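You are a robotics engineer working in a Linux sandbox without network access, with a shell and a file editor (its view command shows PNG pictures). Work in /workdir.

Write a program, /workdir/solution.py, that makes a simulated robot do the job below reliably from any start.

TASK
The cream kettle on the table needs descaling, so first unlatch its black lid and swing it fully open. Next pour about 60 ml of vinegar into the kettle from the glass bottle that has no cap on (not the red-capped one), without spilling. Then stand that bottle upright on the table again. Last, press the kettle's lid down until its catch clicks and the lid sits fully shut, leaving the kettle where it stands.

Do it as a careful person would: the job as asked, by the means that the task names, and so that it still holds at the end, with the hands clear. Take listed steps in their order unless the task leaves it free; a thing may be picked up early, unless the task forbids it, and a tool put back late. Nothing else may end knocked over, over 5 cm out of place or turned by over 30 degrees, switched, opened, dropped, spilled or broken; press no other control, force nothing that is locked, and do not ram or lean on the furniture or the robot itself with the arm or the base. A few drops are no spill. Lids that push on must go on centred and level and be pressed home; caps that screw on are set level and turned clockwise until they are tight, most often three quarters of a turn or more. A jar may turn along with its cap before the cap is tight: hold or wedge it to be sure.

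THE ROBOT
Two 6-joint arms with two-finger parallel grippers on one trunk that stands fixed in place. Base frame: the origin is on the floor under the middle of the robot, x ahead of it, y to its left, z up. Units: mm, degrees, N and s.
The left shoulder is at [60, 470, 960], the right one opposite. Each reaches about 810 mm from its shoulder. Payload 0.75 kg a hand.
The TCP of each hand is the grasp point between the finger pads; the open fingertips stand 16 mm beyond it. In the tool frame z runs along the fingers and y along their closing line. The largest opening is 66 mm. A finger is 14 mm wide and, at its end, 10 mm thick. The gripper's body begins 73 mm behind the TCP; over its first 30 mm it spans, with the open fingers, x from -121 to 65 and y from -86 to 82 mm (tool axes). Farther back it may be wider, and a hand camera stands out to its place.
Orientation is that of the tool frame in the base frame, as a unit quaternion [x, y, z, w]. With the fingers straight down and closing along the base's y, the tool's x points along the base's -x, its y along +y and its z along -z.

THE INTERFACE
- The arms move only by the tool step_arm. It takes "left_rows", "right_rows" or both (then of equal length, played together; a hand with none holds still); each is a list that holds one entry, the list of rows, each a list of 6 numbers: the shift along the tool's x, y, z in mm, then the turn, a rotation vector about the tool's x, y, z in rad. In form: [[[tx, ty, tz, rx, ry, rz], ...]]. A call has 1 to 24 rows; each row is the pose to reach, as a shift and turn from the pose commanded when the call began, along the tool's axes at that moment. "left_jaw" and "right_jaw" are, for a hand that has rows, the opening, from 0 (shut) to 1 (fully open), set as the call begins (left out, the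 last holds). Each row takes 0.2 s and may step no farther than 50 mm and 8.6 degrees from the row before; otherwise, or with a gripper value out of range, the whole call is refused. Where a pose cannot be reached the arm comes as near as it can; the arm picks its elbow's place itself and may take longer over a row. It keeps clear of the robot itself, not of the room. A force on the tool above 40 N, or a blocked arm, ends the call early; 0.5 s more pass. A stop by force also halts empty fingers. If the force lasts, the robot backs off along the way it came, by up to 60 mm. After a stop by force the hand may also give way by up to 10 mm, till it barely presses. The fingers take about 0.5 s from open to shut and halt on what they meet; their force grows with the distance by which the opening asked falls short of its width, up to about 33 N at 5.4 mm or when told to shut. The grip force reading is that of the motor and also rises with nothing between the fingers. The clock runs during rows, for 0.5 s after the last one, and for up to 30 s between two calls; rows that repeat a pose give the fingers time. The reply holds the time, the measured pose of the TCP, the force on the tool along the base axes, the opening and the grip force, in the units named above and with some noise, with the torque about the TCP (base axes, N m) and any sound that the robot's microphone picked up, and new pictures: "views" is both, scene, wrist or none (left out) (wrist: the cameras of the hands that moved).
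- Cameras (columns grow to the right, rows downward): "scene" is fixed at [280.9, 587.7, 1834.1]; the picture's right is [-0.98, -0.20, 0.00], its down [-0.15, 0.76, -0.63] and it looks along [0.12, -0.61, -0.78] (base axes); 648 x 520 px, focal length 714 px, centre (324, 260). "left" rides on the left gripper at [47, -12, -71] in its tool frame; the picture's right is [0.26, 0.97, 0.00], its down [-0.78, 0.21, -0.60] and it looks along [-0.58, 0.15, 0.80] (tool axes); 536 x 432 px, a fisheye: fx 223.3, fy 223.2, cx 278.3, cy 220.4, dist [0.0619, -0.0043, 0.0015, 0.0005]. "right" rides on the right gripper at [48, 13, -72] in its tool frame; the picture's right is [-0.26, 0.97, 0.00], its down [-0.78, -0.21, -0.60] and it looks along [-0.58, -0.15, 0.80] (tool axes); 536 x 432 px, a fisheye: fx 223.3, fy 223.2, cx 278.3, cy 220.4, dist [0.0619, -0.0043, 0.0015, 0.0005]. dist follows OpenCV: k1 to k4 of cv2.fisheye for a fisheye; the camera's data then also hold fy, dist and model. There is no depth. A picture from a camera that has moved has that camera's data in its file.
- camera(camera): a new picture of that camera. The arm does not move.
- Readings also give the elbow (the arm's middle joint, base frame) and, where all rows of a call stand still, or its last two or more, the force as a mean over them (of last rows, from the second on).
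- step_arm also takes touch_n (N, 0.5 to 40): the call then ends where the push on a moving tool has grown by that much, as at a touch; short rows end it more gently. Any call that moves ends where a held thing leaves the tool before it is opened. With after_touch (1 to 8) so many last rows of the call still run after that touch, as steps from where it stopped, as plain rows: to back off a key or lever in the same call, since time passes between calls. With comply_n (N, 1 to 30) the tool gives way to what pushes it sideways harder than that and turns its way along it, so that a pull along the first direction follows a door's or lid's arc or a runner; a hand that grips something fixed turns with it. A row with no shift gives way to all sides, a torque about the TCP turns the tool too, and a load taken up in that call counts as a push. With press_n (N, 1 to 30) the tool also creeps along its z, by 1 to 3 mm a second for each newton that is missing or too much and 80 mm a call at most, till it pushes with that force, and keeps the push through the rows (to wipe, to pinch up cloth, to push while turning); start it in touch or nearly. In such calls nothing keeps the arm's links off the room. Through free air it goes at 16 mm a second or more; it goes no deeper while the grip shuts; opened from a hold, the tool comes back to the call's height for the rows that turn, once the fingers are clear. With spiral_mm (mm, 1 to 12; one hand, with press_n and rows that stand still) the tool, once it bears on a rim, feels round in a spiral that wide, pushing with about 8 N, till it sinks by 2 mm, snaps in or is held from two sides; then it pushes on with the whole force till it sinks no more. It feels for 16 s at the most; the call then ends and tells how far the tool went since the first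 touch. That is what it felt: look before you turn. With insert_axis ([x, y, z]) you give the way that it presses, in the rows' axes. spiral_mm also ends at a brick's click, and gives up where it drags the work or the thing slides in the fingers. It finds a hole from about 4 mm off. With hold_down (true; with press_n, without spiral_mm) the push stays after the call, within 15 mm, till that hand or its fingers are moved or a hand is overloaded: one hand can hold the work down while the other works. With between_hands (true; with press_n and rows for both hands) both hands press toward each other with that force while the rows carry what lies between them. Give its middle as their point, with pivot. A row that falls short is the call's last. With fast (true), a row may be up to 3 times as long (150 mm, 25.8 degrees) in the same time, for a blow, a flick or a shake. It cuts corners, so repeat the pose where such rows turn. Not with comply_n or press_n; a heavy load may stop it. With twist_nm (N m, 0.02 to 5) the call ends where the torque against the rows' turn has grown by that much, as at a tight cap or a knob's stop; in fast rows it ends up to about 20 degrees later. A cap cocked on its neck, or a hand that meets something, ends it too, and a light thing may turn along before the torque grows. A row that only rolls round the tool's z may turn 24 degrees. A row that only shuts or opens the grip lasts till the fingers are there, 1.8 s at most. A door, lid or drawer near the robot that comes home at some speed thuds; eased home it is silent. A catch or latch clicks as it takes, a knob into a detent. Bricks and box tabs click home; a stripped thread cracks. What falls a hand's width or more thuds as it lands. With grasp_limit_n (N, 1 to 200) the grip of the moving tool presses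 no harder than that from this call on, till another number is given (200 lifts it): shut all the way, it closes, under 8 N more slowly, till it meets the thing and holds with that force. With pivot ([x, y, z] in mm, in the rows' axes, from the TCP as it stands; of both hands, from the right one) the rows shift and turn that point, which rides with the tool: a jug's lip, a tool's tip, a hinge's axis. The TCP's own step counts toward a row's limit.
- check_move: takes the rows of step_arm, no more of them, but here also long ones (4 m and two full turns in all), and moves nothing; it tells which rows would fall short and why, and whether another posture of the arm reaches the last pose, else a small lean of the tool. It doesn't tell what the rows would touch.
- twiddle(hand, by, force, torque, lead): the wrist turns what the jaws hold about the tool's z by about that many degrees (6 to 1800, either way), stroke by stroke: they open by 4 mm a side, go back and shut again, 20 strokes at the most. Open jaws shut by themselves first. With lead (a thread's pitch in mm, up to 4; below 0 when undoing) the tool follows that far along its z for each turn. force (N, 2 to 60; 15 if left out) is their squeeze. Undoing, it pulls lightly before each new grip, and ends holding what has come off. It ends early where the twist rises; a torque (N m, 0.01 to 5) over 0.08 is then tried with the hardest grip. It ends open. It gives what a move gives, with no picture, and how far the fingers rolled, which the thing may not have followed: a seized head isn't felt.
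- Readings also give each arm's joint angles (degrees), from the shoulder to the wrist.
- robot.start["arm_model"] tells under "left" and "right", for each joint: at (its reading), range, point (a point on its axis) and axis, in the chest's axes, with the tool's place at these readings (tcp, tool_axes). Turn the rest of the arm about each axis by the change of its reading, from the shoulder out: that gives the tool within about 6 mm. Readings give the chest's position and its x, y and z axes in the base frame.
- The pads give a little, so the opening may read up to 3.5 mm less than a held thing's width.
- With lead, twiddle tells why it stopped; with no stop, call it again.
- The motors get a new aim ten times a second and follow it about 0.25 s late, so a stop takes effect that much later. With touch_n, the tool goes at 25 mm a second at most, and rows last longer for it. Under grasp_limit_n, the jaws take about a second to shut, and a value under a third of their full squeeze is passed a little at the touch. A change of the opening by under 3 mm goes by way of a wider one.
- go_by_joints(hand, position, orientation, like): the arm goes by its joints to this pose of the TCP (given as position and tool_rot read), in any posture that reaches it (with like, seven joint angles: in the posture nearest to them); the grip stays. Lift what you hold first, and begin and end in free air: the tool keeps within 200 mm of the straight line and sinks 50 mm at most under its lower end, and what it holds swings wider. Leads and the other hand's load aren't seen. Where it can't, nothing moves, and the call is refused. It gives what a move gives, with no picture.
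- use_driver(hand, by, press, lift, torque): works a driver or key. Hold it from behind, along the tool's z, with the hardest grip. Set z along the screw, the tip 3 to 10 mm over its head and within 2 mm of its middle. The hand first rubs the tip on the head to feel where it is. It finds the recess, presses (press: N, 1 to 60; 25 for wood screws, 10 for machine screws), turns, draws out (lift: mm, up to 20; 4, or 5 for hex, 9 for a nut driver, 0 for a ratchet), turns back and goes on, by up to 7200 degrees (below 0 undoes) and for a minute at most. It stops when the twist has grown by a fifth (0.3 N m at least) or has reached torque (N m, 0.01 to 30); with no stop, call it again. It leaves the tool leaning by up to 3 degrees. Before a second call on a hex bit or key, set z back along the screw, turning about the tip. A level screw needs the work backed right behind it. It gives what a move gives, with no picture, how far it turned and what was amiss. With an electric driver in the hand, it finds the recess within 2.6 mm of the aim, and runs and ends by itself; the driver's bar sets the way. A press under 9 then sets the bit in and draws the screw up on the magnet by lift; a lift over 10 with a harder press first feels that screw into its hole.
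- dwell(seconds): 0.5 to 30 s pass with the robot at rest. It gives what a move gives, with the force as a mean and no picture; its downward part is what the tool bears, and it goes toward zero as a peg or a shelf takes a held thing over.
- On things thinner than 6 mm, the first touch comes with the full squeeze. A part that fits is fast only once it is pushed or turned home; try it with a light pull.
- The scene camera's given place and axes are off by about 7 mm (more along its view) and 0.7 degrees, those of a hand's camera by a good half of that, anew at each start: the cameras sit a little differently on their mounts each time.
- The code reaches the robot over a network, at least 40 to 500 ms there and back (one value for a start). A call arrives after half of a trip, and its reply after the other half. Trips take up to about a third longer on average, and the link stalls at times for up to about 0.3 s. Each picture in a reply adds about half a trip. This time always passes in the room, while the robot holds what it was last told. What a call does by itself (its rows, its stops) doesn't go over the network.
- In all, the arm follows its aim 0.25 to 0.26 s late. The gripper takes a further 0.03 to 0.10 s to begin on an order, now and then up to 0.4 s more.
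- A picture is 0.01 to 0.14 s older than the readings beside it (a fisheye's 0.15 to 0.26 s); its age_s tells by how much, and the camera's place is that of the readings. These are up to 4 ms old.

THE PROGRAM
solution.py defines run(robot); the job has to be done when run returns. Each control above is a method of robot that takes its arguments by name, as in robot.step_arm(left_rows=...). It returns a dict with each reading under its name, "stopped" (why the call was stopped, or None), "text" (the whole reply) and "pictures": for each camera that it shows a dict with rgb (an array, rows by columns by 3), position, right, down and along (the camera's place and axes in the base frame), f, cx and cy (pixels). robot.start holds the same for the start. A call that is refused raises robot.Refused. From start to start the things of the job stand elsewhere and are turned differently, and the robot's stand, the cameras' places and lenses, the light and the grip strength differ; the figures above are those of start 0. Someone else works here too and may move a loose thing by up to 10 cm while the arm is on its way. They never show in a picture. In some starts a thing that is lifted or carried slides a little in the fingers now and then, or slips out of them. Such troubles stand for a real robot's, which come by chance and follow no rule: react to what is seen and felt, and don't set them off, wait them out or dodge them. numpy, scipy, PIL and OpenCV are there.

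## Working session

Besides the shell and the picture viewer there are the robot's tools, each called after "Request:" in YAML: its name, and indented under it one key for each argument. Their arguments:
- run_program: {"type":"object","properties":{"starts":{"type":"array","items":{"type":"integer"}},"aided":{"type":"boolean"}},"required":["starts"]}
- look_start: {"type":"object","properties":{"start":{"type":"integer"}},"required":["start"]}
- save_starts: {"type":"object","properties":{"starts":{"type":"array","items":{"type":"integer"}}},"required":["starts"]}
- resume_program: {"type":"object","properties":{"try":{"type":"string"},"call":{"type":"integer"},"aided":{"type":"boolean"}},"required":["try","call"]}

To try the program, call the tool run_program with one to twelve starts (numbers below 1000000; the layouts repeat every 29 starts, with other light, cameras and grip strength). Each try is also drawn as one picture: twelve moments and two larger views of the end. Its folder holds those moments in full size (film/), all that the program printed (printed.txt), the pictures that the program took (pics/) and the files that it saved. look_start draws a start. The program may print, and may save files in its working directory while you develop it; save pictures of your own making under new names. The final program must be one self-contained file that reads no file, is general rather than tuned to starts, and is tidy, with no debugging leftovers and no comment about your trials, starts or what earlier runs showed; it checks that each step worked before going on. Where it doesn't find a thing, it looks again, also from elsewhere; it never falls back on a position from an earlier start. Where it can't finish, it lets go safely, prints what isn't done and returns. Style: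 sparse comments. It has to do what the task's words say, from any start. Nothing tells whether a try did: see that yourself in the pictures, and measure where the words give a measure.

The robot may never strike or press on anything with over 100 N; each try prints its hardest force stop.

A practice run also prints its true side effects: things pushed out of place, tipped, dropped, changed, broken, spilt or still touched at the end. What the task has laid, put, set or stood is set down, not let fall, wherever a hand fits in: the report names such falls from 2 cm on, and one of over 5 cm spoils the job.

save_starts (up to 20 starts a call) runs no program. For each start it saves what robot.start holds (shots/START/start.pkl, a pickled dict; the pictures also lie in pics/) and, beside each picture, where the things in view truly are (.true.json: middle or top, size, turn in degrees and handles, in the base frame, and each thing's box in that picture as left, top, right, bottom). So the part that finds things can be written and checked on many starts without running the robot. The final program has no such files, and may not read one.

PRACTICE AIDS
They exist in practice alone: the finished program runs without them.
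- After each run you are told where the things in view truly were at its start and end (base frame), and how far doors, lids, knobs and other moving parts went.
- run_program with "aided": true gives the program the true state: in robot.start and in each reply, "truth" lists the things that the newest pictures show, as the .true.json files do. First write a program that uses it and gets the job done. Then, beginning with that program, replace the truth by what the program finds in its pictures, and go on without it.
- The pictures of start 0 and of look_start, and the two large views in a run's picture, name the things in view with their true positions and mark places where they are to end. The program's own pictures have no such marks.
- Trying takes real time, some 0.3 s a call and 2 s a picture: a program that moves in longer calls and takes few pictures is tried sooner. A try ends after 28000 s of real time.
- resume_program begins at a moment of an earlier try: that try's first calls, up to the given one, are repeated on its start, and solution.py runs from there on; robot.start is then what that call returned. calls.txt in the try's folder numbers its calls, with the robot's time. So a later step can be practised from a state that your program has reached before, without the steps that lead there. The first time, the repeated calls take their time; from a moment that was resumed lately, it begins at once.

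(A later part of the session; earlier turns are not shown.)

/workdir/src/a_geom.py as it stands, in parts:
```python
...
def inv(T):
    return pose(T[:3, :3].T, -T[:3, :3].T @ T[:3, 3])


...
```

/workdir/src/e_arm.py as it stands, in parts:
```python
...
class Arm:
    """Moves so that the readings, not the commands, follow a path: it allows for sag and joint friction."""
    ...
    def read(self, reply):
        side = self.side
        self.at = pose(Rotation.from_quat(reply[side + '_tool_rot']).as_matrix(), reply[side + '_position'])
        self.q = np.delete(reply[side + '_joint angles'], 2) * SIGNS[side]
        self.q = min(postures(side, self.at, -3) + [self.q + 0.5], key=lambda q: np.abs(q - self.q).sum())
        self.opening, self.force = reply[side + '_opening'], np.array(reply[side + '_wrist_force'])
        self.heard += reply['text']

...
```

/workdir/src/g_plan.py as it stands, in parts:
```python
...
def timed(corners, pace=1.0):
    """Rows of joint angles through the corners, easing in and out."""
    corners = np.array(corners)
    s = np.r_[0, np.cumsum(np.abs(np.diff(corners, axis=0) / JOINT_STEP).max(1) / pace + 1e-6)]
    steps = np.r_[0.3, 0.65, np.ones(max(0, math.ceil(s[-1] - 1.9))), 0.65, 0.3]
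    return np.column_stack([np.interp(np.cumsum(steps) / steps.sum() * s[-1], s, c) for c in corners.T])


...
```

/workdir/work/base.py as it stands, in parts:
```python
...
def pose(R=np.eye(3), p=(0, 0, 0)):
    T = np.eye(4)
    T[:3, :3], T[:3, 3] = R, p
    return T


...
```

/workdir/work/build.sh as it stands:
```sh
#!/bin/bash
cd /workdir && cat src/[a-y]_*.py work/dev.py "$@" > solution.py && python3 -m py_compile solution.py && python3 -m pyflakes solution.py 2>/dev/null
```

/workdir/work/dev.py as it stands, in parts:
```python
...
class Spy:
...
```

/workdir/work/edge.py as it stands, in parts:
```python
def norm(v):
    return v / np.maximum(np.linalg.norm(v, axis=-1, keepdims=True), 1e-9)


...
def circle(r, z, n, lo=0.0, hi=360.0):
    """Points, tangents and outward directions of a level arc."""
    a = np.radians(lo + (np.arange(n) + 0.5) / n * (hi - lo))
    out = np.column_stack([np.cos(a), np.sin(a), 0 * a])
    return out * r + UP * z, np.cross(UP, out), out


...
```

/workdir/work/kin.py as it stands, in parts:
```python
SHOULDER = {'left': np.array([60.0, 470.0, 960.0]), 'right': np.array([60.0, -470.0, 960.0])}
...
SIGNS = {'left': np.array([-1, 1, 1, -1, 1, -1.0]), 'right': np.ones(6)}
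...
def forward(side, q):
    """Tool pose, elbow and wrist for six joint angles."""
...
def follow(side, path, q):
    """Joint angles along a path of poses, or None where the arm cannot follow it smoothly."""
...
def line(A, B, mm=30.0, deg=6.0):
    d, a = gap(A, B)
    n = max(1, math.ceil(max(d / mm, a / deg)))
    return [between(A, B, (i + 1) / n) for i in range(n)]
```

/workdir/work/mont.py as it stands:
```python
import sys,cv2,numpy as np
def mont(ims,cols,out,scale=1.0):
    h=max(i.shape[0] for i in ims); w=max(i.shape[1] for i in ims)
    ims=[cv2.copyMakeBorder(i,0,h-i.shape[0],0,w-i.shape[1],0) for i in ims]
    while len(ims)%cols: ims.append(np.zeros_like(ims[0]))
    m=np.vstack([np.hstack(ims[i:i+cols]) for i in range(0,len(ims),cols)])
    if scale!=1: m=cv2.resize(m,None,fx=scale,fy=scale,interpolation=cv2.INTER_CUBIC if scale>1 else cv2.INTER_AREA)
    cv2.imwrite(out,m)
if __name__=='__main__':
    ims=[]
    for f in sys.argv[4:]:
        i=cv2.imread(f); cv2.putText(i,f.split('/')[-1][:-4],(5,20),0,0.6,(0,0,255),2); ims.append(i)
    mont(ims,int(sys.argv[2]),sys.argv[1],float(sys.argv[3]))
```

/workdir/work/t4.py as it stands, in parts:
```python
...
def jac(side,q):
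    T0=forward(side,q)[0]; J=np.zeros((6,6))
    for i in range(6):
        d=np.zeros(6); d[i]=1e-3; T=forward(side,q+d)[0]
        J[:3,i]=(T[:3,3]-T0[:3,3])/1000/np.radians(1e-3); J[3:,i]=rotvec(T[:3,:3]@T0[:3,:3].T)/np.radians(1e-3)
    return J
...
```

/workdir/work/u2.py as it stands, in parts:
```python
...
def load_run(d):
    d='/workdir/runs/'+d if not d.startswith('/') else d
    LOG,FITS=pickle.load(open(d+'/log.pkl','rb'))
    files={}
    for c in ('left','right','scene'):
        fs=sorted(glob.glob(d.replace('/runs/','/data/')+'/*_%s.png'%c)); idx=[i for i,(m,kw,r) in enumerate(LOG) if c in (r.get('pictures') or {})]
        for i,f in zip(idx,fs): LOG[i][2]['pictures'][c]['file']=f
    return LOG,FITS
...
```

```bash
cd /workdir/work; cat > plot.py <<'E'
import cv2, numpy as np
def plot(series,w=260,h=180,title='',xr=None,yr=None,lines=False):
    im=np.full((h,w,3),255,np.uint8)
    allx=np.concatenate([np.ravel(s[0]) for s in series]); ally=np.concatenate([np.ravel(s[1]) for s in series])
    x0,x1=xr or (allx.min(),allx.max()+1e-6); y0,y1=yr or (ally.min(),ally.max()+1e-6)
    P=lambda x,y:(int(8+(x-x0)/(x1-x0)*(w-16)),int(h-14-(y-y0)/(y1-y0)*(h-30)))
    if x0<0<x1: cv2.line(im,P(0,y0),P(0,y1),(200,200,200))
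    if y0<0<y1: cv2.line(im,P(x0,0),P(x1,0),(200,200,200))
    for x,y,c in series:
        pts=[P(a,b) for a,b in zip(x,y)]
        if lines: cv2.polylines(im,[np.array(pts,np.int32)],False,c,1,cv2.LINE_AA)
        else:
            for p in pts: cv2.circle(im,p,2,c,-1)
    cv2.putText(im,'%s y %.3g..%.3g'%(title,y0,y1),(3,11),0,0.38,(0,0,0)); cv2.putText(im,'x %.3g..%.3g'%(x0,x1),(3,h-2),0,0.38,(0,0,0))
    cv2.rectangle(im,(0,0),(w-1,h-1),(0,0,0)); return im
E
cat > t5.py <<'E'
from t4 import *
from plot import plot
ims=[]
for r_,run in enumerate(['011_start0','011_start9','012_start1','012_start2','012_start3','012_start10']):
    LOG,FITS=load_run(run); S=[]
    for side,col in (('left',(255,0,0)),('right',(0,0,255))):
        last=None;rows=[]
        for m,kw,r in LOG:
            if side+'_joint angles' not in r: continue
            q=np.delete(r[side+'_joint angles'],2)*SIGNS[side]
            if m=='step_arm' and side+'_rows' in kw and last is not None:
                w=np.r_[r[side+'_wrist_force'],r[side+'_ft_torque']]
                rows.append((q-last,jac(side,q).T@w))
            last=q
        S.append((np.array([a for a,b in rows]),np.array([b for a,b in rows]),col))
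    ims.append(np.hstack([plot([(np.arcsinh(d[:,j]*3),t[:,j],c) for d,t,c in S],title='%s j%d'%(run[4:],j)) for j in range(6)]))
cv2.imwrite('/tmp/a.png',np.vstack(ims))
E
python3 t5.py
```

```text
(no output)
```

View /tmp/a.png

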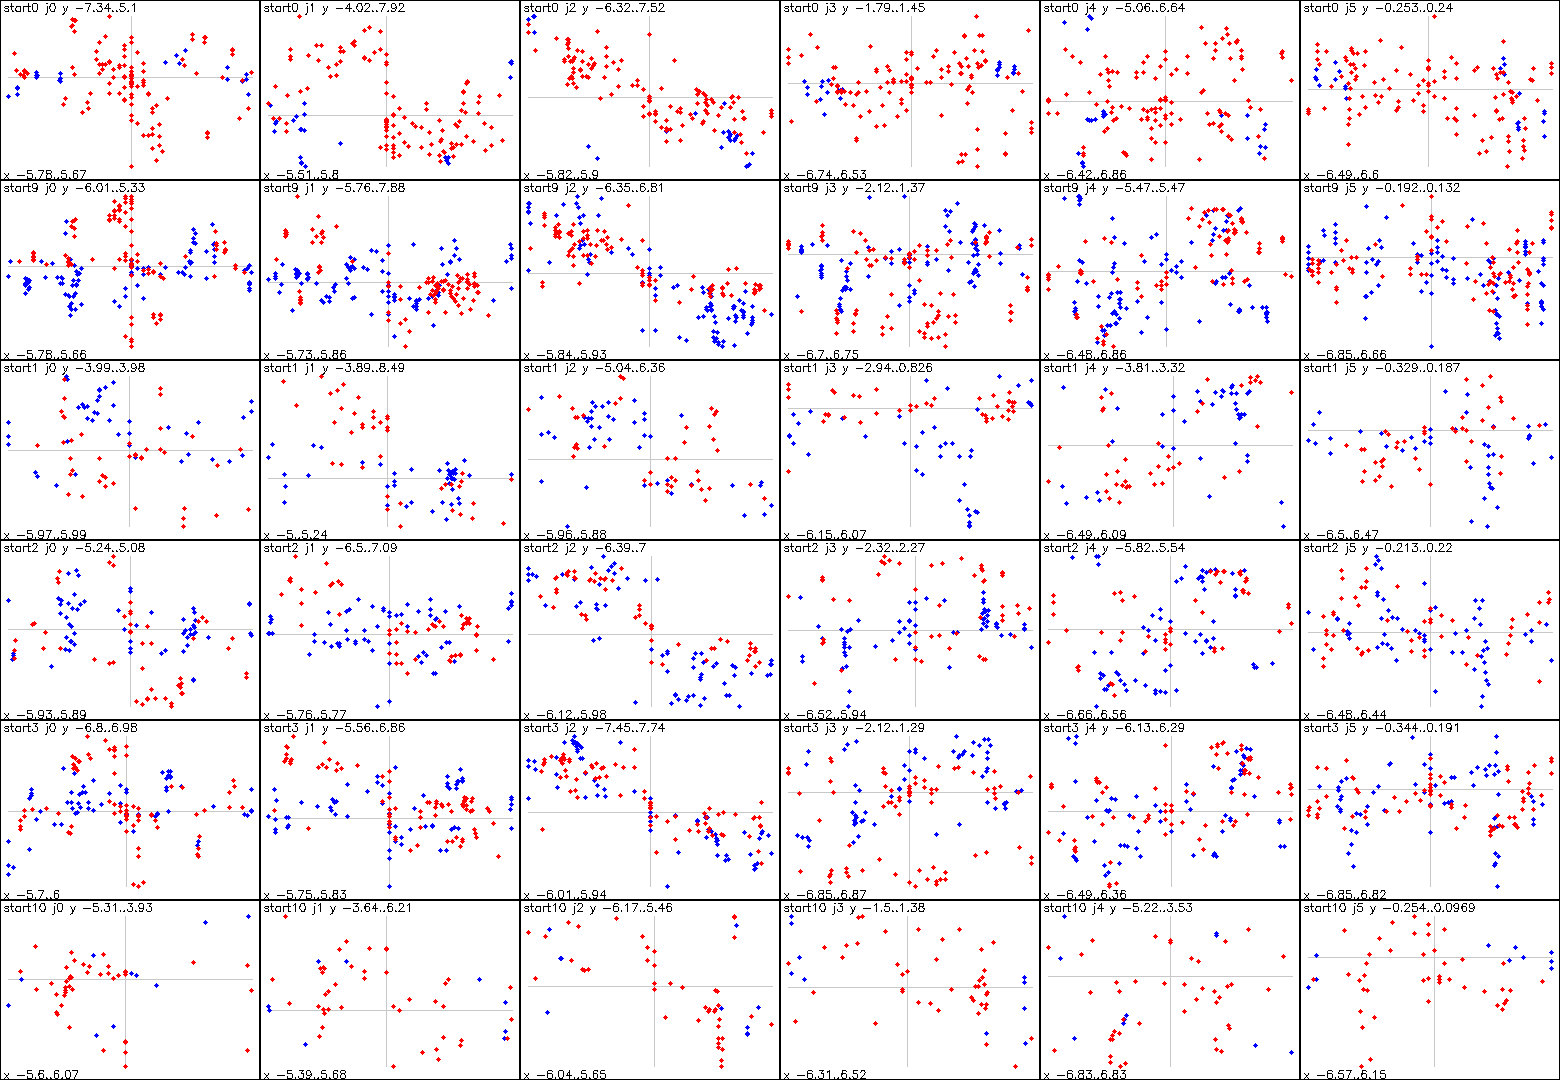

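```bash
cd /workdir/work; cat > t6.py <<'E'
from t4 import *
from scipy.optimize import least_squares
D=[]
for run in ['011_start0','011_start9','012_start1','012_start2','012_start3','012_start10','010_start9','009_start9']:
    try: LOG,FITS=load_run(run)
    except Exception as e: print(run,e); continue
    for side in ('left','right'):
        last=None; aim=None
        for m,kw,r in LOG:
            if side+'_joint angles' not in r: continue
            q=np.delete(r[side+'_joint angles'],2)*SIGNS[side]
            if m=='step_arm' and side+'_rows' in kw and last is not None and not r['stopped']:
                rows=np.array(kw[side+'_rows'][0]); T0=forward(side,last)[0]
                qs=follow(side,[T0@pose(cv2.Rodrigues(x[3:])[0],x[:3]) for x in rows],last,-3,60)
                if qs is not None and len(qs)>2:
                    s=np.zeros(6); p=last
                    for qq in qs: s=np.clip(s+(qq-p)/0.4,-1,1); p=qq
                    D.append((run,side,q,s,np.array(r[side+'_wrist_force']),np.array(r[side+'_ft_torque']),r[side+'_opening']))
            last=q
pickle.dump(D,open('/tmp/D.pkl','wb'))
print(len(D))
G=[d for d in D if np.all(np.abs(d[3][:3])>0.95) and d[6]>40]
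print(len(G))
Js=[jac(d[1],d[2]) for d in G]
def grav(side,q):
    T,e,w=forward(side,q); o=lambda p:np.linalg.norm((p-SHOULDER[side])[:2])/1000
    return np.array([o(w),o(w),abs(o(w)-o(e)),0,0,0])
for name in ('lin','damped'):
  for L in ([0] if name=='lin' else [0.03,0.1,0.3,1,3,10]):
    for lam in (0,0.02,0.05):
        A=[];b=[]
        for d,J in zip(G,Js):
            W=J[:3] if name=='lin' else np.vstack([J[:3],J[3:]*L])
            M=(np.linalg.inv(W@W.T+lam**2*np.eye(len(W)))@W)[:3]
            g=grav(d[1],d[2])
            A.append(np.hstack([M*-d[3],(M*-d[3]*g)[:,:3],np.array([[0],[0],[-1.]])*(52<d[6]<62)])); b.append(d[4])
        A=np.vstack(A);b=np.concatenate(b); c=np.linalg.lstsq(A,b,rcond=None)[0]
        print(name,L,lam,'rms',np.std(A@c-b).round(2),'of',np.std(b).round(2),c.round(2))
E
python3 t6.py
```

```text
009_start9 too many values to unpack (expected 2)
727
393
lin 0 0 rms 5.24 of 11.13 [-1.60000000e+00  1.63000000e+00  9.20000000e-01 -4.00000000e-02 -5.70000000e-01  6.21276359e+09  5.99000000e+00  2.63000000e+00  1.26800000e+01  4.58000000e+00]
lin 0 0.02 rms 5.23 of 11.13 [-1.59000000e+00  1.62000000e+00  9.10000000e-01 -3.00000000e-02 -5.70000000e-01  6.41972139e+09  6.00000000e+00  2.73000000e+00  1.28600000e+01  4.59000000e+00]
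lin 0 0.05 rms 5.19 of 11.13 [-1.57000000e+00  1.57000000e+00  9.00000000e-01  2.00000000e-02 -6.00000000e-01  7.44674494e+09  6.00000000e+00  3.19000000e+00  1.37700000e+01  4.63000000e+00]
damped 0.03 0 rms 3.96 of 11.13 [ 0.05  1.62  1.55  0.04  0.58  0.25  0.51  1.28 -1.24  4.26]
damped 0.03 0.02 rms 3.76 of 11.13 [-0.47  1.08  1.09  0.33  0.2   0.42  2.51  4.53  7.83  4.68]
damped 0.03 0.05 rms 4.78 of 11.13 [-1.21  1.54  0.86  0.14 -0.4   1.14  5.    3.52 13.03  4.69]
damped 0.1 0 rms 3.96 of 11.13 [ 0.05  1.62  1.55  0.04  0.58  0.25  0.51  1.28 -1.24  4.26]
damped 0.1 0.02 rms 3.03 of 11.13 [ 0.03  0.98  1.86  0.16  0.48  0.18  0.63  3.92 -0.41  4.46]
damped 0.1 0.05 rms 3.45 of 11.13 [-0.25  0.76  1.22  0.39  0.41  0.3   1.68  5.7   6.91  4.78]
damped 0.3 0 rms 3.96 of 11.13 [ 0.05  1.62  1.55  0.04  0.58  0.25  0.51  1.28 -1.24  4.26]
damped 0.3 0.02 rms 3.45 of 11.13 [ 0.07  1.3   1.79  0.07  0.54  0.2   0.44  2.55 -1.42  4.34]
damped 0.3 0.05 rms 2.89 of 11.13 [0.14 0.65 1.82 0.13 0.48 0.14 0.4  5.4  1.13 4.64]
damped 1 0 rms 3.96 of 11.13 [ 0.05  1.62  1.55  0.04  0.58  0.25  0.51  1.28 -1.24  4.26]
damped 1 0.02 rms 3.55 of 11.13 [ 0.08  1.37  1.75  0.06  0.56  0.2   0.43  2.29 -1.47  4.32]
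damped 1 0.05 rms 2.91 of 11.13 [0.19 0.72 1.88 0.08 0.48 0.14 0.22 5.02 0.19 4.58]
damped 3 0 rms 3.96 of 11.13 [ 0.05  1.62  1.55  0.04  0.58  0.25  0.51  1.28 -1.24  4.26]
damped 3 0.02 rms 3.56 of 11.13 [ 0.08  1.38  1.75  0.06  0.56  0.2   0.43  2.26 -1.47  4.32]
damped 3 0.05 rms 2.91 of 11.13 [0.2  0.73 1.89 0.07 0.48 0.13 0.21 4.97 0.11 4.57]
damped 10 0 rms 3.96 of 11.13 [ 0.05  1.62  1.55  0.04  0.58  0.25  0.51  1.28 -1.24  4.26]
damped 10 0.02 rms 3.56 of 11.13 [ 0.08  1.38  1.75  0.06  0.56  0.2   0.43  2.26 -1.47  4.32]
damped 10 0.05 rms 2.91 of 11.13 [0.2  0.73 1.89 0.07 0.48 0.13 0.2  4.96 0.1  4.57]
```

```bash
cd /workdir/work; cat > t7.py <<'E'
from t4 import *
from scipy.optimize import least_squares
D=pickle.load(open('/tmp/D.pkl','rb'))
G=[d for d in D if np.all(np.abs(d[3][:3])>0.95) and d[6]>40]
Js=[jac(d[1],d[2]) for d in G]
def outs(side,q):
    T,e,w=forward(side,q); o=lambda p:np.linalg.norm((p-SHOULDER[side])[:2])/1000
    return o(w),o(w)-o(e),o(T[:3,3])-o(w)
O=[outs(d[1],d[2]) for d in G]
def model(p,J,s,o,held):
    W=np.vstack([J[:3],J[3:]*p[0]]); M=(np.linalg.inv(W@W.T+p[1]**2*np.eye(6))@W)[:3]
    c=p[2:8]+np.array([0,p[8]*o[0]+p[10]*held*o[0],p[9]*abs(o[1])+p[11]*held,0,p[12]*held,0])
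    return M@(-s*c)+np.array([0,0,-p[13]*held])
def res(p): return np.concatenate([model(p,J,d[3],o,52<d[6]<62)-d[4] for d,J,o in zip(G,Js,O)])
r=least_squares(res,[0.3,0.04,0.3,0.7,1.8,0.1,0.5,0.1,5,0,0,0,0,4],loss='soft_l1',f_scale=2); p=r.x
print(p.round(3),np.std(res(p)))
for run in ['011_start0','011_start9','012_start1','012_start2','012_start3','012_start10']:
    for side in ('left','right'):
        k=[i for i,d in enumerate(G) if d[0]==run and d[1]==side]
        a=np.array([model(p,Js[i],G[i][3],O[i],52<G[i][6]<62) for i in k]).ravel(); b=np.array([G[i][4] for i in k]).ravel()
        print(run,side,len(k),'gain',(a@b/(a@a)).round(2),np.std(b-a*(a@b/(a@a))).round(1))
import itertools
for run in ['012_start1','012_start10','011_start0','012_start3','012_start2']:
    LOG,FITS=load_run(run); out=[]
    for side in ('left','right'):
        last=None
        for i,(m,kw,r) in enumerate(LOG):
            if side+'_joint angles' not in r: continue
            q=np.delete(r[side+'_joint angles'],2)*SIGNS[side]
            if m=='step_arm' and side+'_rows' in kw and last is not None:
                rows=np.array(kw[side+'_rows'][0]); T0=forward(side,last)[0]
                qs=follow(side,[T0@pose(cv2.Rodrigues(x[3:])[0],x[:3]) for x in rows],last,-3,60)
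                if qs is not None:
                    s=np.zeros(6); pq=last; f=[]
                    for qq in qs:
                        s=np.clip(s+(qq-pq)/0.4,-1,1); pq=qq; f.append(np.linalg.norm(model(p,jac(side,qq),s,outs(side,qq),52<r[side+'_opening']<62)))
                    k=int(np.argmax(f)); out.append((max(f),i,side,bool(r['stopped']),qs[k].round(),(qs[k]-(qs[k-1] if k else last)).round(1),k,len(f),np.linalg.norm(r[side+'_wrist_force']).round(),round(f[-1])))
            last=q
    print(run)
    for o in sorted(out,key=lambda o:-o[0])[:7]+[o for o in out if o[3]]: print('  ',round(o[0]),*o[1:])
E
python3 t7.py
```

```text
[0.333 0.046 0.273 0.908 1.861 0.137 0.398 0.074 4.07  1.002 0.876 0.064 0.044 4.563] 2.9063754309760257
011_start0 left 24 gain 1.06 5.0
011_start0 right 40 gain 1.03 1.7
011_start9 left 51 gain 0.89 3.0
011_start9 right 43 gain 0.89 1.5
012_start1 left 18 gain 0.85 2.7
012_start1 right 23 gain 0.9 4.9
012_start2 left 24 gain 0.96 2.2
012_start2 right 33 gain 1.08 1.5
012_start3 left 26 gain 1.07 2.3
012_start3 right 41 gain 1.04 1.9
012_start10 left 6 gain 0.9 6.0
012_start10 right 16 gain 0.83 2.9
012_start1
   31 96 right False [74. 33. 52. -8. 21. 67.] [-0.4  1.2 -0.7  3.9  0.4 -1.2] 0 7 34.0 28
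   31 120 right False [74. 33. 52. -5. 21. 66.] [ 0.9  0.1 -0.6 -6.4  0.8  1.6] 2 16 8.0 28
   31 103 right False [74. 32. 52. -5. 21. 65.] [ 0.9  0.1 -0.7 -6.4  0.8  1.5] 2 16 28.0 29
   31 85 right False [73. 33. 52. -4. 21. 65.] [ 0.8  0.1 -0.6 -6.4  0.7  1.6] 2 16 27.0 27
   31 102 right False [71. 33. 53. 14. 20. 61.] [ 0.2  0.1 -0.2 -2.4  0.2  0.5] 4 6 25.0 31
   31 84 right False [71. 32. 53. 14. 20. 61.] [ 0.2  0.1 -0.2 -2.4  0.2  0.5] 4 6 10.0 31
   31 119 right False [71. 33. 53. 15. 20. 60.] [ 0.2  0.1 -0.2 -2.4  0.2  0.5] 4 6 14.0 31
   26 104 right True [ 82.  33.  48. -59.  30.  60.] [-1.1 -3.1  1.   1.5 -1.9 -1.3] 0 22 21.0 16
   26 121 right True [ 82.  32.  49. -62.  29.  63.] [-1.  -3.3  1.3  0.3 -2.  -0.1] 0 22 24.0 16
012_start10
   32 73 right False [  84.   42.   42.  110.  -57. -105.] [-0.   0.4 -1.   0.2 -0.3 -0.8] 4 6 33.0 32
   32 79 right False [  84.   42.   42.  110.  -57. -104.] [ 0.   0.5 -1.   0.2 -0.3 -0.8] 3 5 31.0 32
   31 66 right False [  84.   41.   46.  110.  -56. -103.] [ 0.9  1.  -0.8  0.7 -1.7 -0. ] 22 24 27.0 31
   28 74 right True [ 84.  36.  49. 108. -54. -99.] [ 0.1 -5.8  7.  -2.4  2.5  5.3] 0 3 28.0 26
   28 80 right True [ 84.  36.  50. 107. -54. -99.] [ 0.1 -5.8  6.9 -2.4  2.5  5.3] 0 3 23.0 26
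   28 68 right True [ 84.  36.  51. 107. -54. -99.] [ 0.  -5.5  6.4 -2.2  2.4  5. ] 0 3 28.0 26
   27 12 right False [ 67.  31.  48. -20.  77.  51.] [-0.7 -3.   0.9  1.8 -1.2  0. ] 0 4 28.0 26
   28 68 right True [ 84.  36.  51. 107. -54. -99.] [ 0.  -5.5  6.4 -2.2  2.4  5. ] 0 3 28.0 26
   28 74 right True [ 84.  36.  49. 108. -54. -99.] [ 0.1 -5.8  7.  -2.4  2.5  5.3] 0 3 28.0 26
   28 80 right True [ 84.  36.  50. 107. -54. -99.] [ 0.1 -5.8  6.9 -2.4  2.5  5.3] 0 3 23.0 26
011_start0
   30 75 right False [ 45.  36.  48.  80.  62. -21.] [-0.3  0.9 -0.8  1.1  0.6  4.3] 5 7 19.0 30
   30 77 right False [ 44.  37.  48.  82.  63. -12.] [-0.1  0.3 -0.1  0.7  0.2  2.3] 3 6 27.0 15
   30 129 right False [ 44.  37.  48.  82.  63. -12.] [-0.1  0.3 -0.1  0.7  0.2  2.3] 3 6 6.0 15
   30 103 right False [ 44.  37.  48.  82.  63. -12.] [-0.1  0.3 -0.1  0.7  0.2  2.3] 3 6 5.0 15
   30 102 right False [ 45.  35.  49.  80.  62. -21.] [-0.3  0.9 -0.8  1.1  0.6  4.3] 5 7 31.0 30
   30 194 right False [  63.   51.   37.  -60.   47. -113.] [ 0.1  1.1 -2.   1.3  1.4 -3.2] 2 4 39.0 30
   30 200 right False [  64.   52.   35.  -61.   48. -115.] [ 0.   0.4 -3.7  2.7  1.5 -3.9] 0 2 39.0 30
012_start3
   30 138 right False [50. 45. 50. 76. 79. -2.] [-0.   0.1 -0.2  0.1  0.2  0.5] 18 20 28.0 30
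   30 116 right False [50. 45. 50. 76. 79. -3.] [-0.   0.1 -0.2  0.1  0.2  0.5] 15 17 32.0 30
   30 205 left False [-46.  30.  35.   3. 113. -90.] [-0.1  1.4 -4.7  0.1  3.1  0.2] 1 4 32.0 29
   29 94 right False [50. 44. 51. 76. 78. -5.] [-0.   0.1 -0.2  0.1  0.2  0.5] 12 14 31.0 29
   29 77 right False [50. 44. 51. 76. 78. -5.] [-0.   0.1 -0.2  0.1  0.2  0.5] 12 14 32.0 29
   29 207 left False [-41.  25.  35.   2. 117. -78.] [ 2.9 -3.3  4.2 -0.2 -0.7  5.6] 2 19 16.0 15
   29 137 right False [ 50.  42.  53.  75.  76. -11.] [-0.1  0.5 -0.7  0.1  0.6  1.7] 2 4 30.0 29
012_start2
   30 176 left False [ -59.   34.   36.   18.  118. -106.] [-0.4  2.  -5.8  0.5  3.7  0.9] 2 4 29.0 30
   29 179 left False [-58.  29.  33.  18. 118. -99.] [ 2.2 -1.9  2.2 -0.8 -0.6  3.8] 1 21 15.0 15
   29 2 left False [ -63.   27.   40.   21.  114. -109.] [-1.   0.7 -0.8  0.3  0.1 -1.7] 20 22 26.0 29
   28 123 left False [-55.  29.  36. -18.  70.  17.] [-1.7 -2.1  3.9  3.7 -2.7 -4.2] 2 6 19.0 28
   28 59 left False [-55.  28.  37. -16.  69.  16.] [-1.9 -2.6  4.5  3.6 -3.1 -4.7] 2 6 33.0 28
   28 83 left False [-56.  28.  37. -15.  69.  14.] [-1.1 -1.3  2.3  2.3 -1.7 -2.7] 3 6 21.0 28
   28 103 left False [-54.  29.  35. -19.  71.  19.] [-1.6 -1.3  2.1  3.5 -1.8 -4.3] 1 5 26.0 28
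```

```bash
cd /workdir; cat > work/x_speed.py <<'E'
def run(robot):
    arm = Arm(Spy(robot), 'right')
    def to(q, pace=0.4):
        for _ in range(4):
            try:
                return arm.run(timed([arm.q, q], pace))
            except Trouble: pace *= 0.6
    for q2, q1 in ((42, 22), (52, 18), (65, 12)):
        a = np.array([0, q1, q2, 0, 40, 0.])
        for name, d in (('in', [0, -12, 16, 0, -4, 0]), ('up', [0, -12, 4, 0, 8, 0])):
            for pace in (0.3, 0.55, 1.0, 1.6):
                to(a - 0.15 * np.array(d)); to(a + np.array(d) * 0.2); to(a, 0.2)
                try:
                    arm.run(timed([arm.q, a + d], pace)); r = 'ok'
                except Trouble: r = 'STOP'
                print('RESULT', q2, name, pace, r, np.linalg.norm(arm.force).round())
E
work/build.sh work/x_speed.py
```

```text
(no output)
```

Request:
run_program:
  starts: [1,3]

```text
start 1: the program ran to its end; ended at 241 s after 97 calls; force stops 0; side effects: none; picture: runs/013_start1/film.png
truly, at the start (base frame, mm): kettle lid middle [381.0, 168.0, 1019.0], turned to -0.0 degrees (shut 0.0, open 82.0); vinegar bottle middle [422.0, -151.0, 911.0], turned 135.0 degrees; kettle middle [374.0, 140.0, 918.0], turned -103.0 degrees; work table top [680.0, 200.0, 820.0], turned -90.0 degrees; lid middle [400.0, -300.0, 828.0], turned -90.0 degrees; kettle switch middle [274.0, 139.0, 842.0], turned to -0.0 degrees (shut 0.0, open 14.0)
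truly, at the end (base frame, mm): kettle lid middle [381.0, 168.0, 1019.0], turned to -0.0 degrees (shut 0.0, open 82.0); vinegar bottle middle [422.0, -151.0, 911.0], turned 135.0 degrees; kettle middle [374.0, 140.0, 918.0], turned -103.0 degrees; work table top [680.0, 200.0, 820.0], turned -90.0 degrees; kettle switch middle [274.0, 139.0, 842.0], turned to -0.0 degrees (shut 0.0, open 14.0); sponge middle [680.0, -480.0, 836.0]
truly, parts that move: kettle lid turns from 0 (shut) to 82 (open) degrees: -0 at the start, -0 to -0 on the way, -0 at the end; kettle switch turns from 0 (shut) to 14 (open) degrees: -0 at the start, -0 to -0 on the way, -0 at the end
70.7 1222.3] err [-2.4 -0.7  4.6] [-0.05 -0.47 -0.04 -0.08  0.17 -0.02] trim [-0.   0.1  0.4  0.1 -0.5 -0.1] F [-17.9  -1.   -8.3] open 66.0
#86 213s run right 14 at [ 582.3 -470.4 1271. ] err [ 4.  -0.4 -5.7] [ 0.05  0.72 -0.08 -0.32 -0.06  0.12] trim [-0.  -0.3  0.4  0.3 -0.5 -0.1] F [16.5 -1.8  8.6] open 66.0
RESULT 65 up 0.3 ok 19.0
#87 216s run right 12 at [ 659.4 -468.1 1212.8] err [-2.3  1.9  5.2] [ 0.16 -0.52  0.04  0.13 -0.02 -0.16] trim [-0.1 -0.   0.4  0.2 -0.5 -0. ] F [-18.8   0.9  -9.9] open 66.0
#88 218s run right 5 at [ 638.8 -470.  1227.6] err [ 1.1  0.  -3. ] [ 0.    0.06  0.53  0.   -0.62  0.  ] trim [-0.1 -0.1  0.1  0.2 -0.2 -0. ] F [20.6  0.5  7.7] open 66.0
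#89 220s run right 6 at [ 649.8 -469.7 1221.7] err [-1.8  0.3  4. ] [-0.02 -0.15 -0.63  0.24  0.85  0.02] trim [-0.1  0.   0.5  0.1 -0.6 -0. ] F [-17.3   1.5  -9.9] open 66.0
#90 223s run right 9 at [ 580.3 -469.9 1269.2] err [ 2.   0.1 -7.5] [-0.04  0.35  0.54  0.18  0.01 -0.08] trim [-0.1 -0.2  0.2 -0.  -0.6 -0. ] F [10.8  0.2  2.3] open 66.0
RESULT 65 up 0.55 ok 11.0
#91 226s run right 12 at [ 660.5 -471.7 1213.1] err [-1.2 -1.7  5.5] [-0.05 -0.18 -0.62 -0.52  0.45  0.55] trim [-0.1 -0.1  0.5  0.3 -0.8 -0.3] F [-17.9  -0.3  -9.4] open 66.0
#92 228s run right 5 at [ 640.3 -470.6 1228.7] err [ 2.6 -0.6 -1.9] [-0.07  0.42 -0.15  0.03 -0.36 -0.21] trim [-0.  -0.3  0.6  0.2 -0.7 -0.2] F [21.2  0.4  8.4] open 66.0
#93 230s run right 5 at [ 649.9 -470.1 1221.8] err [-1.7 -0.1  4.1] [-0.01 -0.34 -0.13  0.02  0.12 -0.02] trim [-0.  -0.1  0.6  0.2 -0.7 -0.2] F [-17.7  -0.8  -9.7] open 66.0
#94 232s run right 6 at [ 580.3 -470.  1272.6] err [ 2.   0.  -4.1] [ 0.09  0.14  0.63 -0.33 -0.69  0.3 ] trim [-0.1 -0.2  0.3  0.4 -0.4 -0.3] F [18.2 -0.5 10. ] open 66.0
RESULT 65 up 1.0 ok 21.0
#95 235s run right 12 at [ 660.7 -469.4 1211.5] err [-1.   0.6  3.9] [ 0.13 -0.13 -0.47 -0.33  0.41  0.26] trim [-0.1 -0.1  0.6  0.6 -0.6 -0.4] F [-18.3  -0.2  -8.7] open 66.0
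#96 237s run right 6 at [ 639.8 -467.8 1228. ] err [ 2.1  2.2 -2.6] [ 0.08  0.27  0.19  0.61 -0.55 -0.54] trim [-0.2 -0.3  0.5  0.3 -0.3 -0.2] F [21.   0.6  8.6] open 66.0
#97 239s run right 6 at [ 649.2 -469.5 1221.3] err [-2.4  0.5  3.6] [ 0.06 -0.44  0.02 -0.05  0.24 -0.19] trim [-0.2 -0.   0.4  0.3 -0.4 -0.1] F [-14.    0.1  -6.8] open 66.0
#98 241s run right 5 at [ 579.9 -470.6 1272.8] err [ 1.6 -0.6 -3.9] [ 0.08  0.31  0.12 -0.52  0.06  0.46] trim [-0.2 -0.2  0.4  0.5 -0.5 -0.3] F [18.4 -0.6  9.9] open 66.0
RESULT 65 up 1.6 ok 21.0

start 3: the program ran to its end; ended at 238 s after 97 calls; force stops 0; side effects: none; picture: runs/013_start3/film.png
truly, at the start (base frame, mm): kettle lid middle [403.0, 156.0, 1019.0], turned to -0.0 degrees (shut 0.0, open 82.0); vinegar bottle middle [476.0, -323.0, 911.0], turned -149.0 degrees; kettle middle [389.0, 180.0, 918.0], turned 120.0 degrees; work table top [680.0, 150.0, 820.0], turned -90.0 degrees; lid middle [400.0, -350.0, 828.0], turned -90.0 degrees; kettle switch middle [461.0, 249.0, 842.0], turned to -0.0 degrees (shut 0.0, open 14.0)
truly, at the end (base frame, mm): kettle lid middle [403.0, 156.0, 1019.0], turned to -0.0 degrees (shut 0.0, open 82.0); vinegar bottle middle [476.0, -323.0, 911.0], turned -149.0 degrees; kettle middle [389.0, 180.0, 918.0], turned 120.0 degrees; work table top [680.0, 150.0, 820.0], turned -90.0 degrees; kettle switch middle [461.0, 249.0, 842.0], turned to -0.0 degrees (shut 0.0, open 14.0)
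truly, parts that move: kettle lid turns from 0 (shut) to 82 (open) degrees: -0 at the start, -0 to -0 on the way, -0 at the end; kettle switch turns from 0 (shut) to 14 (open) degrees: -0 at the start, -0 to -0 on the way, -0 at the end
50.4 -470.3 1220.3] err [-1.2 -0.3  2.6] [ 0.03 -0.14 -0.3  -0.29  0.42  0.27] trim [-0.   0.2 -0.1  0.2 -0.5 -0.3] F [-14.   -1.1  -6.5] open 66.1
#86 209s run right 14 at [ 579.4 -470.  1276.2] err [ 1.1  0.  -0.5] [-0.09  0.14 -0.01  0.32 -0.22 -0.3 ] trim [ 0.   0.2 -0.1  0.  -0.3 -0.1] F [17.8  1.7 11.9] open 66.1
RESULT 65 up 0.3 ok 21.0
#87 213s run right 12 at [ 659.8 -470.5 1209.5] err [-1.9 -0.5  1.9] [-0.12 -0.3   0.02  0.37  0.36 -0.54] trim [ 0.1  0.3 -0.1 -0.1 -0.5  0.1] F [-18.9  -0.8 -10.1] open 66.1
#88 214s run right 5 at [ 639.5 -469.8 1229.5] err [ 1.8  0.2 -1.1] [ 0.05  0.29 -0.13 -0.12 -0.25 -0.05] trim [ 0.1  0.2 -0.  -0.1 -0.4  0.2] F [20.5 -1.3 10. ] open 66.1
#89 216s run right 6 at [ 651.6 -470.  1220.5] err [0.  0.  2.8] [-0.03 -0.02 -0.32  0.13 -0.   -0.21] trim [ 0.1  0.2  0.1 -0.2 -0.4  0.3] F [-11.2  -0.4  -5. ] open 66.1
#90 219s run right 9 at [ 579.3 -469.5 1276. ] err [ 1.   0.5 -0.7] [ 0.18  0.11  0.07 -0.43 -0.26  0.4 ] trim [-0.   0.1  0.1  0.1 -0.3  0.1] F [17.3  0.8 11.3] open 66.1
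RESULT 65 up 0.55 ok 21.0
#91 222s run right 12 at [ 660.6 -469.7 1206.8] err [-1.1  0.3 -0.8] [ 0.07 -0.12  0.13 -0.19  0.32  0.28] trim [-0.   0.2  0.   0.2 -0.4 -0.1] F [-19.8  -0.6 -10.2] open 66.1
#92 224s run right 6 at [ 638.4 -468.3 1230.5] err [ 0.7  1.7 -0.1] [ 0.07  0.19 -0.28  0.44  0.16 -0.22] trim [-0.1  0.1  0.2 -0.1 -0.5  0. ] F [22.5  1.5 11.1] open 66.1
#93 226s run right 6 at [ 650.9 -471.6 1217.7] err [-0.7 -1.6  0. ] [-0.07 -0.19  0.32 -0.4  -0.21  0.35] trim [-0.   0.2  0.   0.1 -0.4 -0.1] F [-18.9  -0.9  -9.8] open 66.1
#94 228s run right 6 at [ 578.5 -469.1 1275.9] err [ 0.2  0.9 -0.8] [ 0.06 -0.03  0.22  0.14 -0.22 -0.11] trim [-0.1  0.2 -0.1  0.1 -0.3 -0.1] F [17.6  1.4 11.4] open 66.1
RESULT 65 up 1.0 ok 21.0
#95 231s run right 12 at [ 661.  -470.3 1207.7] err [-0.7 -0.3  0.1] [-0.13 -0.12  0.1   0.5   0.09 -0.33] trim [ 0.   0.3 -0.1 -0.2 -0.3  0.1] F [-17.4   0.1  -8.3] open 66.1
#96 233s run right 6 at [ 638.1 -470.9 1230.8] err [ 0.4 -0.9  0.2] [-0.11  0.05 -0.05  0.09 -0.08 -0.28] trim [ 0.1  0.2 -0.1 -0.2 -0.3  0.2] F [19.8  0.4  9. ] open 66.1
#97 235s run right 6 at [ 651.8 -470.5 1217.5] err [ 0.2 -0.5 -0.2] [-0.05  0.16 -0.34  0.01  0.4  -0.19] trim [ 0.1  0.2  0.1 -0.2 -0.5  0.3] F [-19.3  -1.4 -10.7] open 66.1
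#98 237s run right 5 at [ 579.2 -470.3 1275.6] err [ 0.9 -0.3 -1.1] [-0.02  0.14  0.01 -0.06 -0.08  0.13] trim [ 0.1  0.1  0.1 -0.2 -0.5  0.2] F [8.5 1.4 1.5] open 66.1
RESULT 65 up 1.6 ok 9.0
```

```bash
cd /workdir; grep RESULT runs/013_start1/printed.txt | tr '\n' ';'; echo; grep RESULT runs/013_start3/printed.txt | tr '\n' ';'; echo; sed -n '84,90p' runs/012_start1/calls.txt | cut -c1-200; cd work; python3 - <<'E'
from u2 import *
for run,i in (('012_start1',86),('012_start10',68)):
    LOG,F=load_run(run)
    for k in range(i-3,i+2):
        m,kw,r=LOG[k]; print(k,m,{a:b for a,b in kw.items() if 'rows' not in a},[ (a,len(b[0])) for a,b in kw.items() if 'rows' in a], r.get('clock'), r.get('right_position'), r.get('right_joint angles'), r.get('right_wrist_force'), r.get('right_opening'), r.get('left_position'))
    print(np.array(LOG[i][1]['right_rows'][0])[:6].round(3)); print(LOG[i][2]['text'])
E
```

```text
RESULT 42 in 0.3 ok 27.0;RESULT 42 in 0.55 ok 27.0;RESULT 42 in 1.0 ok 26.0;RESULT 42 in 1.6 ok 28.0;RESULT 42 up 0.3 ok 20.0;RESULT 42 up 0.55 ok 13.0;RESULT 42 up 1.0 ok 28.0;RESULT 42 up 1.6 ok 25.0;RESULT 52 in 0.3 ok 22.0;RESULT 52 in 0.55 ok 23.0;RESULT 52 in 1.0 ok 24.0;RESULT 52 in 1.6 ok 24.0;RESULT 52 up 0.3 ok 25.0;RESULT 52 up 0.55 ok 24.0;RESULT 52 up 1.0 ok 22.0;RESULT 52 up 1.6 ok 23.0;RESULT 65 in 0.3 ok 20.0;RESULT 65 in 0.55 ok 20.0;RESULT 65 in 1.0 ok 19.0;RESULT 65 in 1.6 ok 21.0;RESULT 65 up 0.3 ok 19.0;RESULT 65 up 0.55 ok 11.0;RESULT 65 up 1.0 ok 21.0;RESULT 65 up 1.6 ok 21.0;
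RESULT 42 in 0.3 ok 28.0;RESULT 42 in 0.55 ok 28.0;RESULT 42 in 1.0 ok 28.0;RESULT 42 in 1.6 ok 28.0;RESULT 42 up 0.3 ok 29.0;RESULT 42 up 0.55 ok 23.0;RESULT 42 up 1.0 ok 25.0;RESULT 42 up 1.6 ok 27.0;RESULT 52 in 0.3 ok 25.0;RESULT 52 in 0.55 ok 24.0;RESULT 52 in 1.0 ok 25.0;RESULT 52 in 1.6 ok 25.0;RESULT 52 up 0.3 ok 10.0;RESULT 52 up 0.55 ok 11.0;RESULT 52 up 1.0 ok 25.0;RESULT 52 up 1.6 ok 27.0;RESULT 65 in 0.3 ok 21.0;RESULT 65 in 0.55 ok 22.0;RESULT 65 in 1.0 ok 22.0;RESULT 65 in 1.6 ok 22.0;RESULT 65 up 0.3 ok 21.0;RESULT 65 up 0.55 ok 21.0;RESULT 65 up 1.0 ok 21.0;RESULT 65 up 1.6 ok 9.0;
84 193.7 s step_arm
85 197.6 s step_arm
86 199.1 s step_arm
87 204.7 s step_arm
88 205.9 s step_arm
89 206.1 s camera
90 221.6 s step_arm
83 camera {'camera': 'left'} [] None None None None None None
84 step_arm {} [('right_rows', 6)] 193.7 [269.3, 198.0, 1158.4] [71.1, 31.6, 0.0, 54.0, 15.8, 19.4, 59.4] [-1.7, -4.7, -9.0] 57.5 [357.2, 386.4, 1222.3]
85 step_arm {} [('right_rows', 16)] 197.6 [235.8, 208.9, 1179.5] [82.9, 35.1, 0.0, 48.2, -62.2, 30.6, 63.5] [-1.3, -26.2, -7.6] 57.5 [357.1, 386.4, 1222.4]
86 step_arm {} [('right_rows', 21)] 199.1 [255.6, 206.5, 1175.1] [79.9, 34.0, 0.0, 51.8, -64.4, 24.4, 61.4] [-2.9, -17.3, -7.2] 57.5 [357.1, 386.3, 1222.4]
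87 step_arm {} [('left_rows', 24)] 204.7 [256.1, 208.2, 1168.5] [80.1, 34.7, 0.0, 51.4, -63.9, 25.1, 61.6] [0.2, -6.7, -7.7] 57.5 [267.5, 239.5, 1231.7]
[[ -30.514  -11.211  -11.021   -0.018   -0.048    0.001]
 [ -48.133  -27.67   -12.978   -0.035   -0.092   -0.041]
 [ -73.136  -51.984  -18.905   -0.061   -0.157   -0.111]
 [ -95.363  -74.829  -28.085   -0.086   -0.216   -0.185]
 [-114.599  -95.984  -40.177   -0.112   -0.271   -0.264]
 [-130.672 -115.288  -54.825   -0.137   -0.32    -0.347]]
clock: 199.1
left_position: [357.1, 386.3, 1222.4]
left_tool_rot: [-0.509, 0.629, -0.405, -0.426]
left_wrist_force: [-3.2, -0.4, -1.6]
left_ft_torque: [-0.02, 0.03, -0.11]
left_opening: 47.7
left_finger_force: 0.1
left_joint angles: [-18.0, -3.9, 0.0, 89.9, 72.0, 115.5, 81.2]
left_elbow: [96.5, 483.0, 1264.5]
right_position: [255.6, 206.5, 1175.1]
right_tool_rot: [-0.38, 0.641, 0.306, 0.593]
right_wrist_force: [-2.9, -17.3, -7.2]
right_ft_torque: [0.06, -0.16, 0.18]
right_opening: 57.5
right_finger_force: 29.2
right_joint angles: [79.9, 34.0, 0.0, 51.8, -64.4, 24.4, 61.4]
right_elbow: [96.8, -257.0, 1173.2]
right joints allow a turn about the tool's z of: [110.0, -230.0]
chest position: [-0.1, 0.2, 960.0]
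chest axes: [[1.0, 0.0, 0.0], [0.0, 1.0, -0.0001], [0.0, 0.0001, 1.0]]
stops so far: 1, the hardest at 40 N
stopped in row 4 (right hand): the force on the tool passed its limit at 40 N (the readings are from after the stop); the commanded pose is now the measured one
65 camera {'camera': 'left'} [] None None None None None None
66 step_arm {} [('right_rows', 24)] 170.9 [282.3, 165.7, 1116.7] [84.3, 41.2, 0.0, 45.1, 109.7, -56.7, -103.6] [-1.5, -25.6, -8.6] 56.7 [429.5, 283.6, 1172.2]
67 camera {'camera': 'left'} [] None None None None None None
68 step_arm {} [('right_rows', 3)] 174.5 [277.3, 160.4, 1102.9] [84.3, 38.1, 0.0, 53.0, 107.5, -53.8, -96.5] [-1.4, -26.3, -9.8] 56.7 [429.1, 283.7, 1172.7]
69 step_arm {} [('left_rows', 22)] 179.9 [277.7, 161.0, 1102.6] [84.3, 38.3, 0.0, 52.7, 107.6, -53.9, -96.6] [-1.4, -18.8, -6.7] 56.7 [307.0, 468.0, 1154.4]
[[-21.019  -8.531 -15.519  -0.032  -0.031   0.052]
 [-24.741 -13.838 -20.756  -0.051  -0.047   0.084]
 [-24.741 -13.838 -20.756  -0.051  -0.047   0.084]]
clock: 174.5
left_position: [429.1, 283.7, 1172.7]
left_tool_rot: [-0.411, 0.66, -0.365, -0.512]
left_wrist_force: [-3.2, 0.1, -2.3]
left_ft_torque: [-0.13, -0.01, -0.03]
left_opening: 66.1
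left_finger_force: 0.0
left_joint angles: [0.8, 17.0, 0.0, 76.0, 76.0, 110.7, 78.5]
left_elbow: [203.8, 469.0, 1228.7]
right_position: [277.3, 160.4, 1102.9]
right_tool_rot: [-0.194, 0.767, 0.183, 0.583]
right_wrist_force: [-1.4, -26.3, -9.8]
right_ft_torque: [0.1, -0.19, 0.34]
right_opening: 56.7
right_finger_force: 27.8
right_joint angles: [84.3, 38.1, 0.0, 53.0, 107.5, -53.8, -96.5]
right_elbow: [85.0, -238.3, 1157.0]
right joints allow a turn about the tool's z of: [270.0, -70.0]
chest position: [-0.1, -0.3, 959.9]
chest axes: [[1.0, 0.0, 0.0], [0.0, 1.0, -0.0001], [0.0, 0.0001, 1.0]]
stops so far: 1, the hardest at 40 N
stopped in row 3 (right hand): the force on the tool passed its limit at 40 N (the readings are from after the stop); the commanded pose is now the measured one
```

View /workdir/runs/012_start10/film.png

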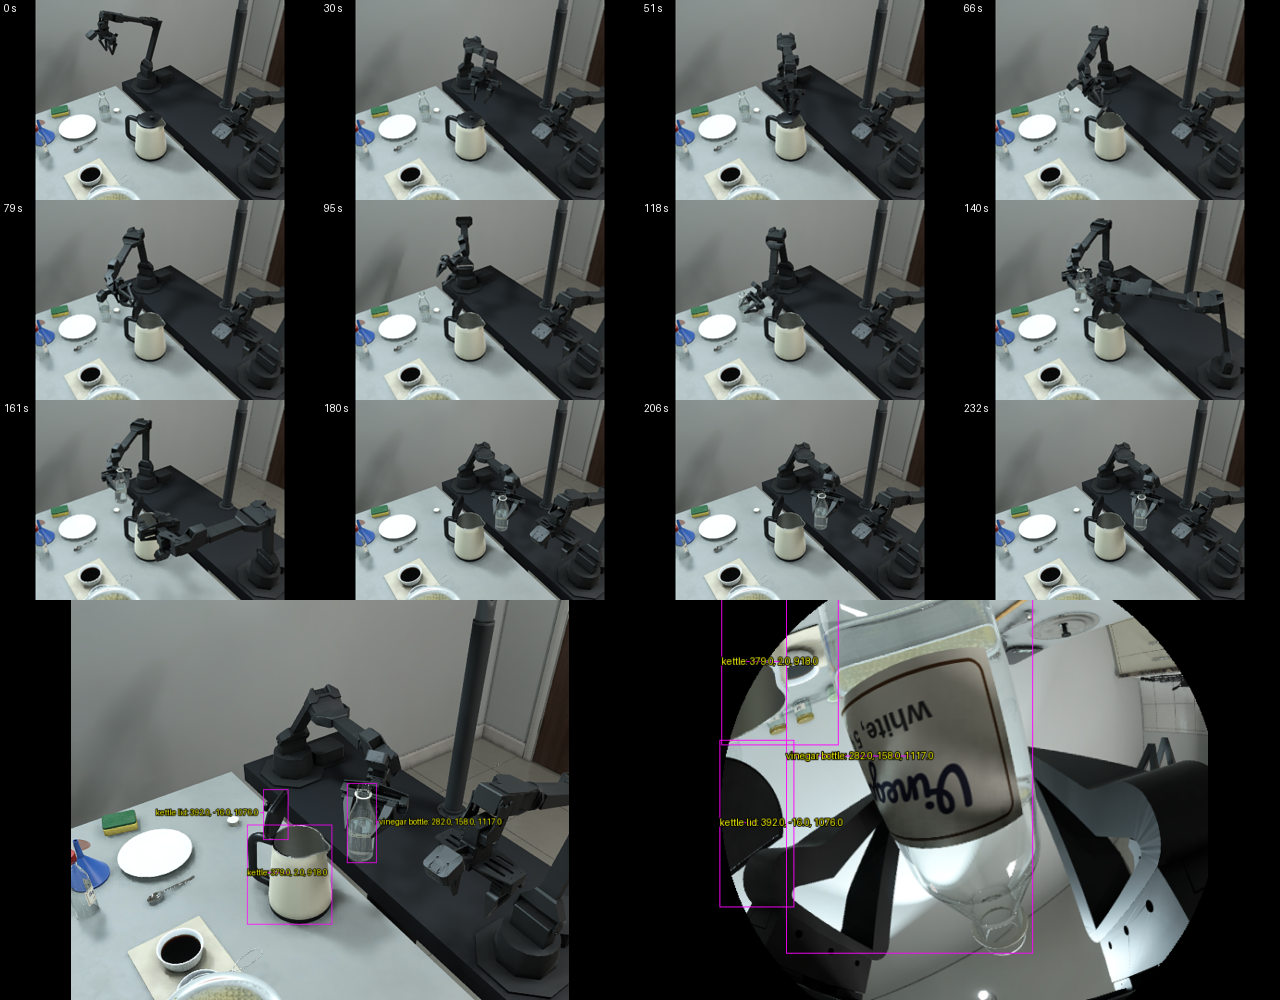

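```bash
cd /workdir; cat > work/x_speed.py <<'E'
def run(robot):
    robot = Spy(robot)
    arm = Arm.__new__(Arm); arm.robot, arm.side, arm.heard = robot, 'right', ''
    arm.read(robot.dwell(seconds=0.5)); arm.aim = arm.at.copy(); arm.trim, arm.drag = np.zeros(6), np.zeros(6)
    arm.drag[:] = 0, 1, -1, 0, 0, 0
    a = arm.q.copy()
    def to(q, pace=0.25):
        for _ in range(4):
            try:
                return arm.run(timed([arm.q, q], pace), learn=0)
            except Trouble: pace *= 0.6; print('RESULT stop on return')
    for name, d in (('small', [0, -3, 6, -2, 2.5, 5]), ('in', [0, -12, 16, 0, -4, 0]), ('up', [0, -12, 4, 0, 8, 0])):
        for pace in (0.1, 0.25, 0.5, 1.0, 1.6):
            to(a + np.array(d) * 0.3); to(a, 0.15); f = arm.force
            try:
                arm.run(timed([arm.q, a + d], pace), learn=0); r = 'ok'
            except Trouble: r = 'STOP'
            print('RESULT', name, pace, r, f, arm.force, np.linalg.norm(arm.force).round(), arm.q.round(1))
E
work/build.sh work/x_speed.py
```

```text
(no output)
```

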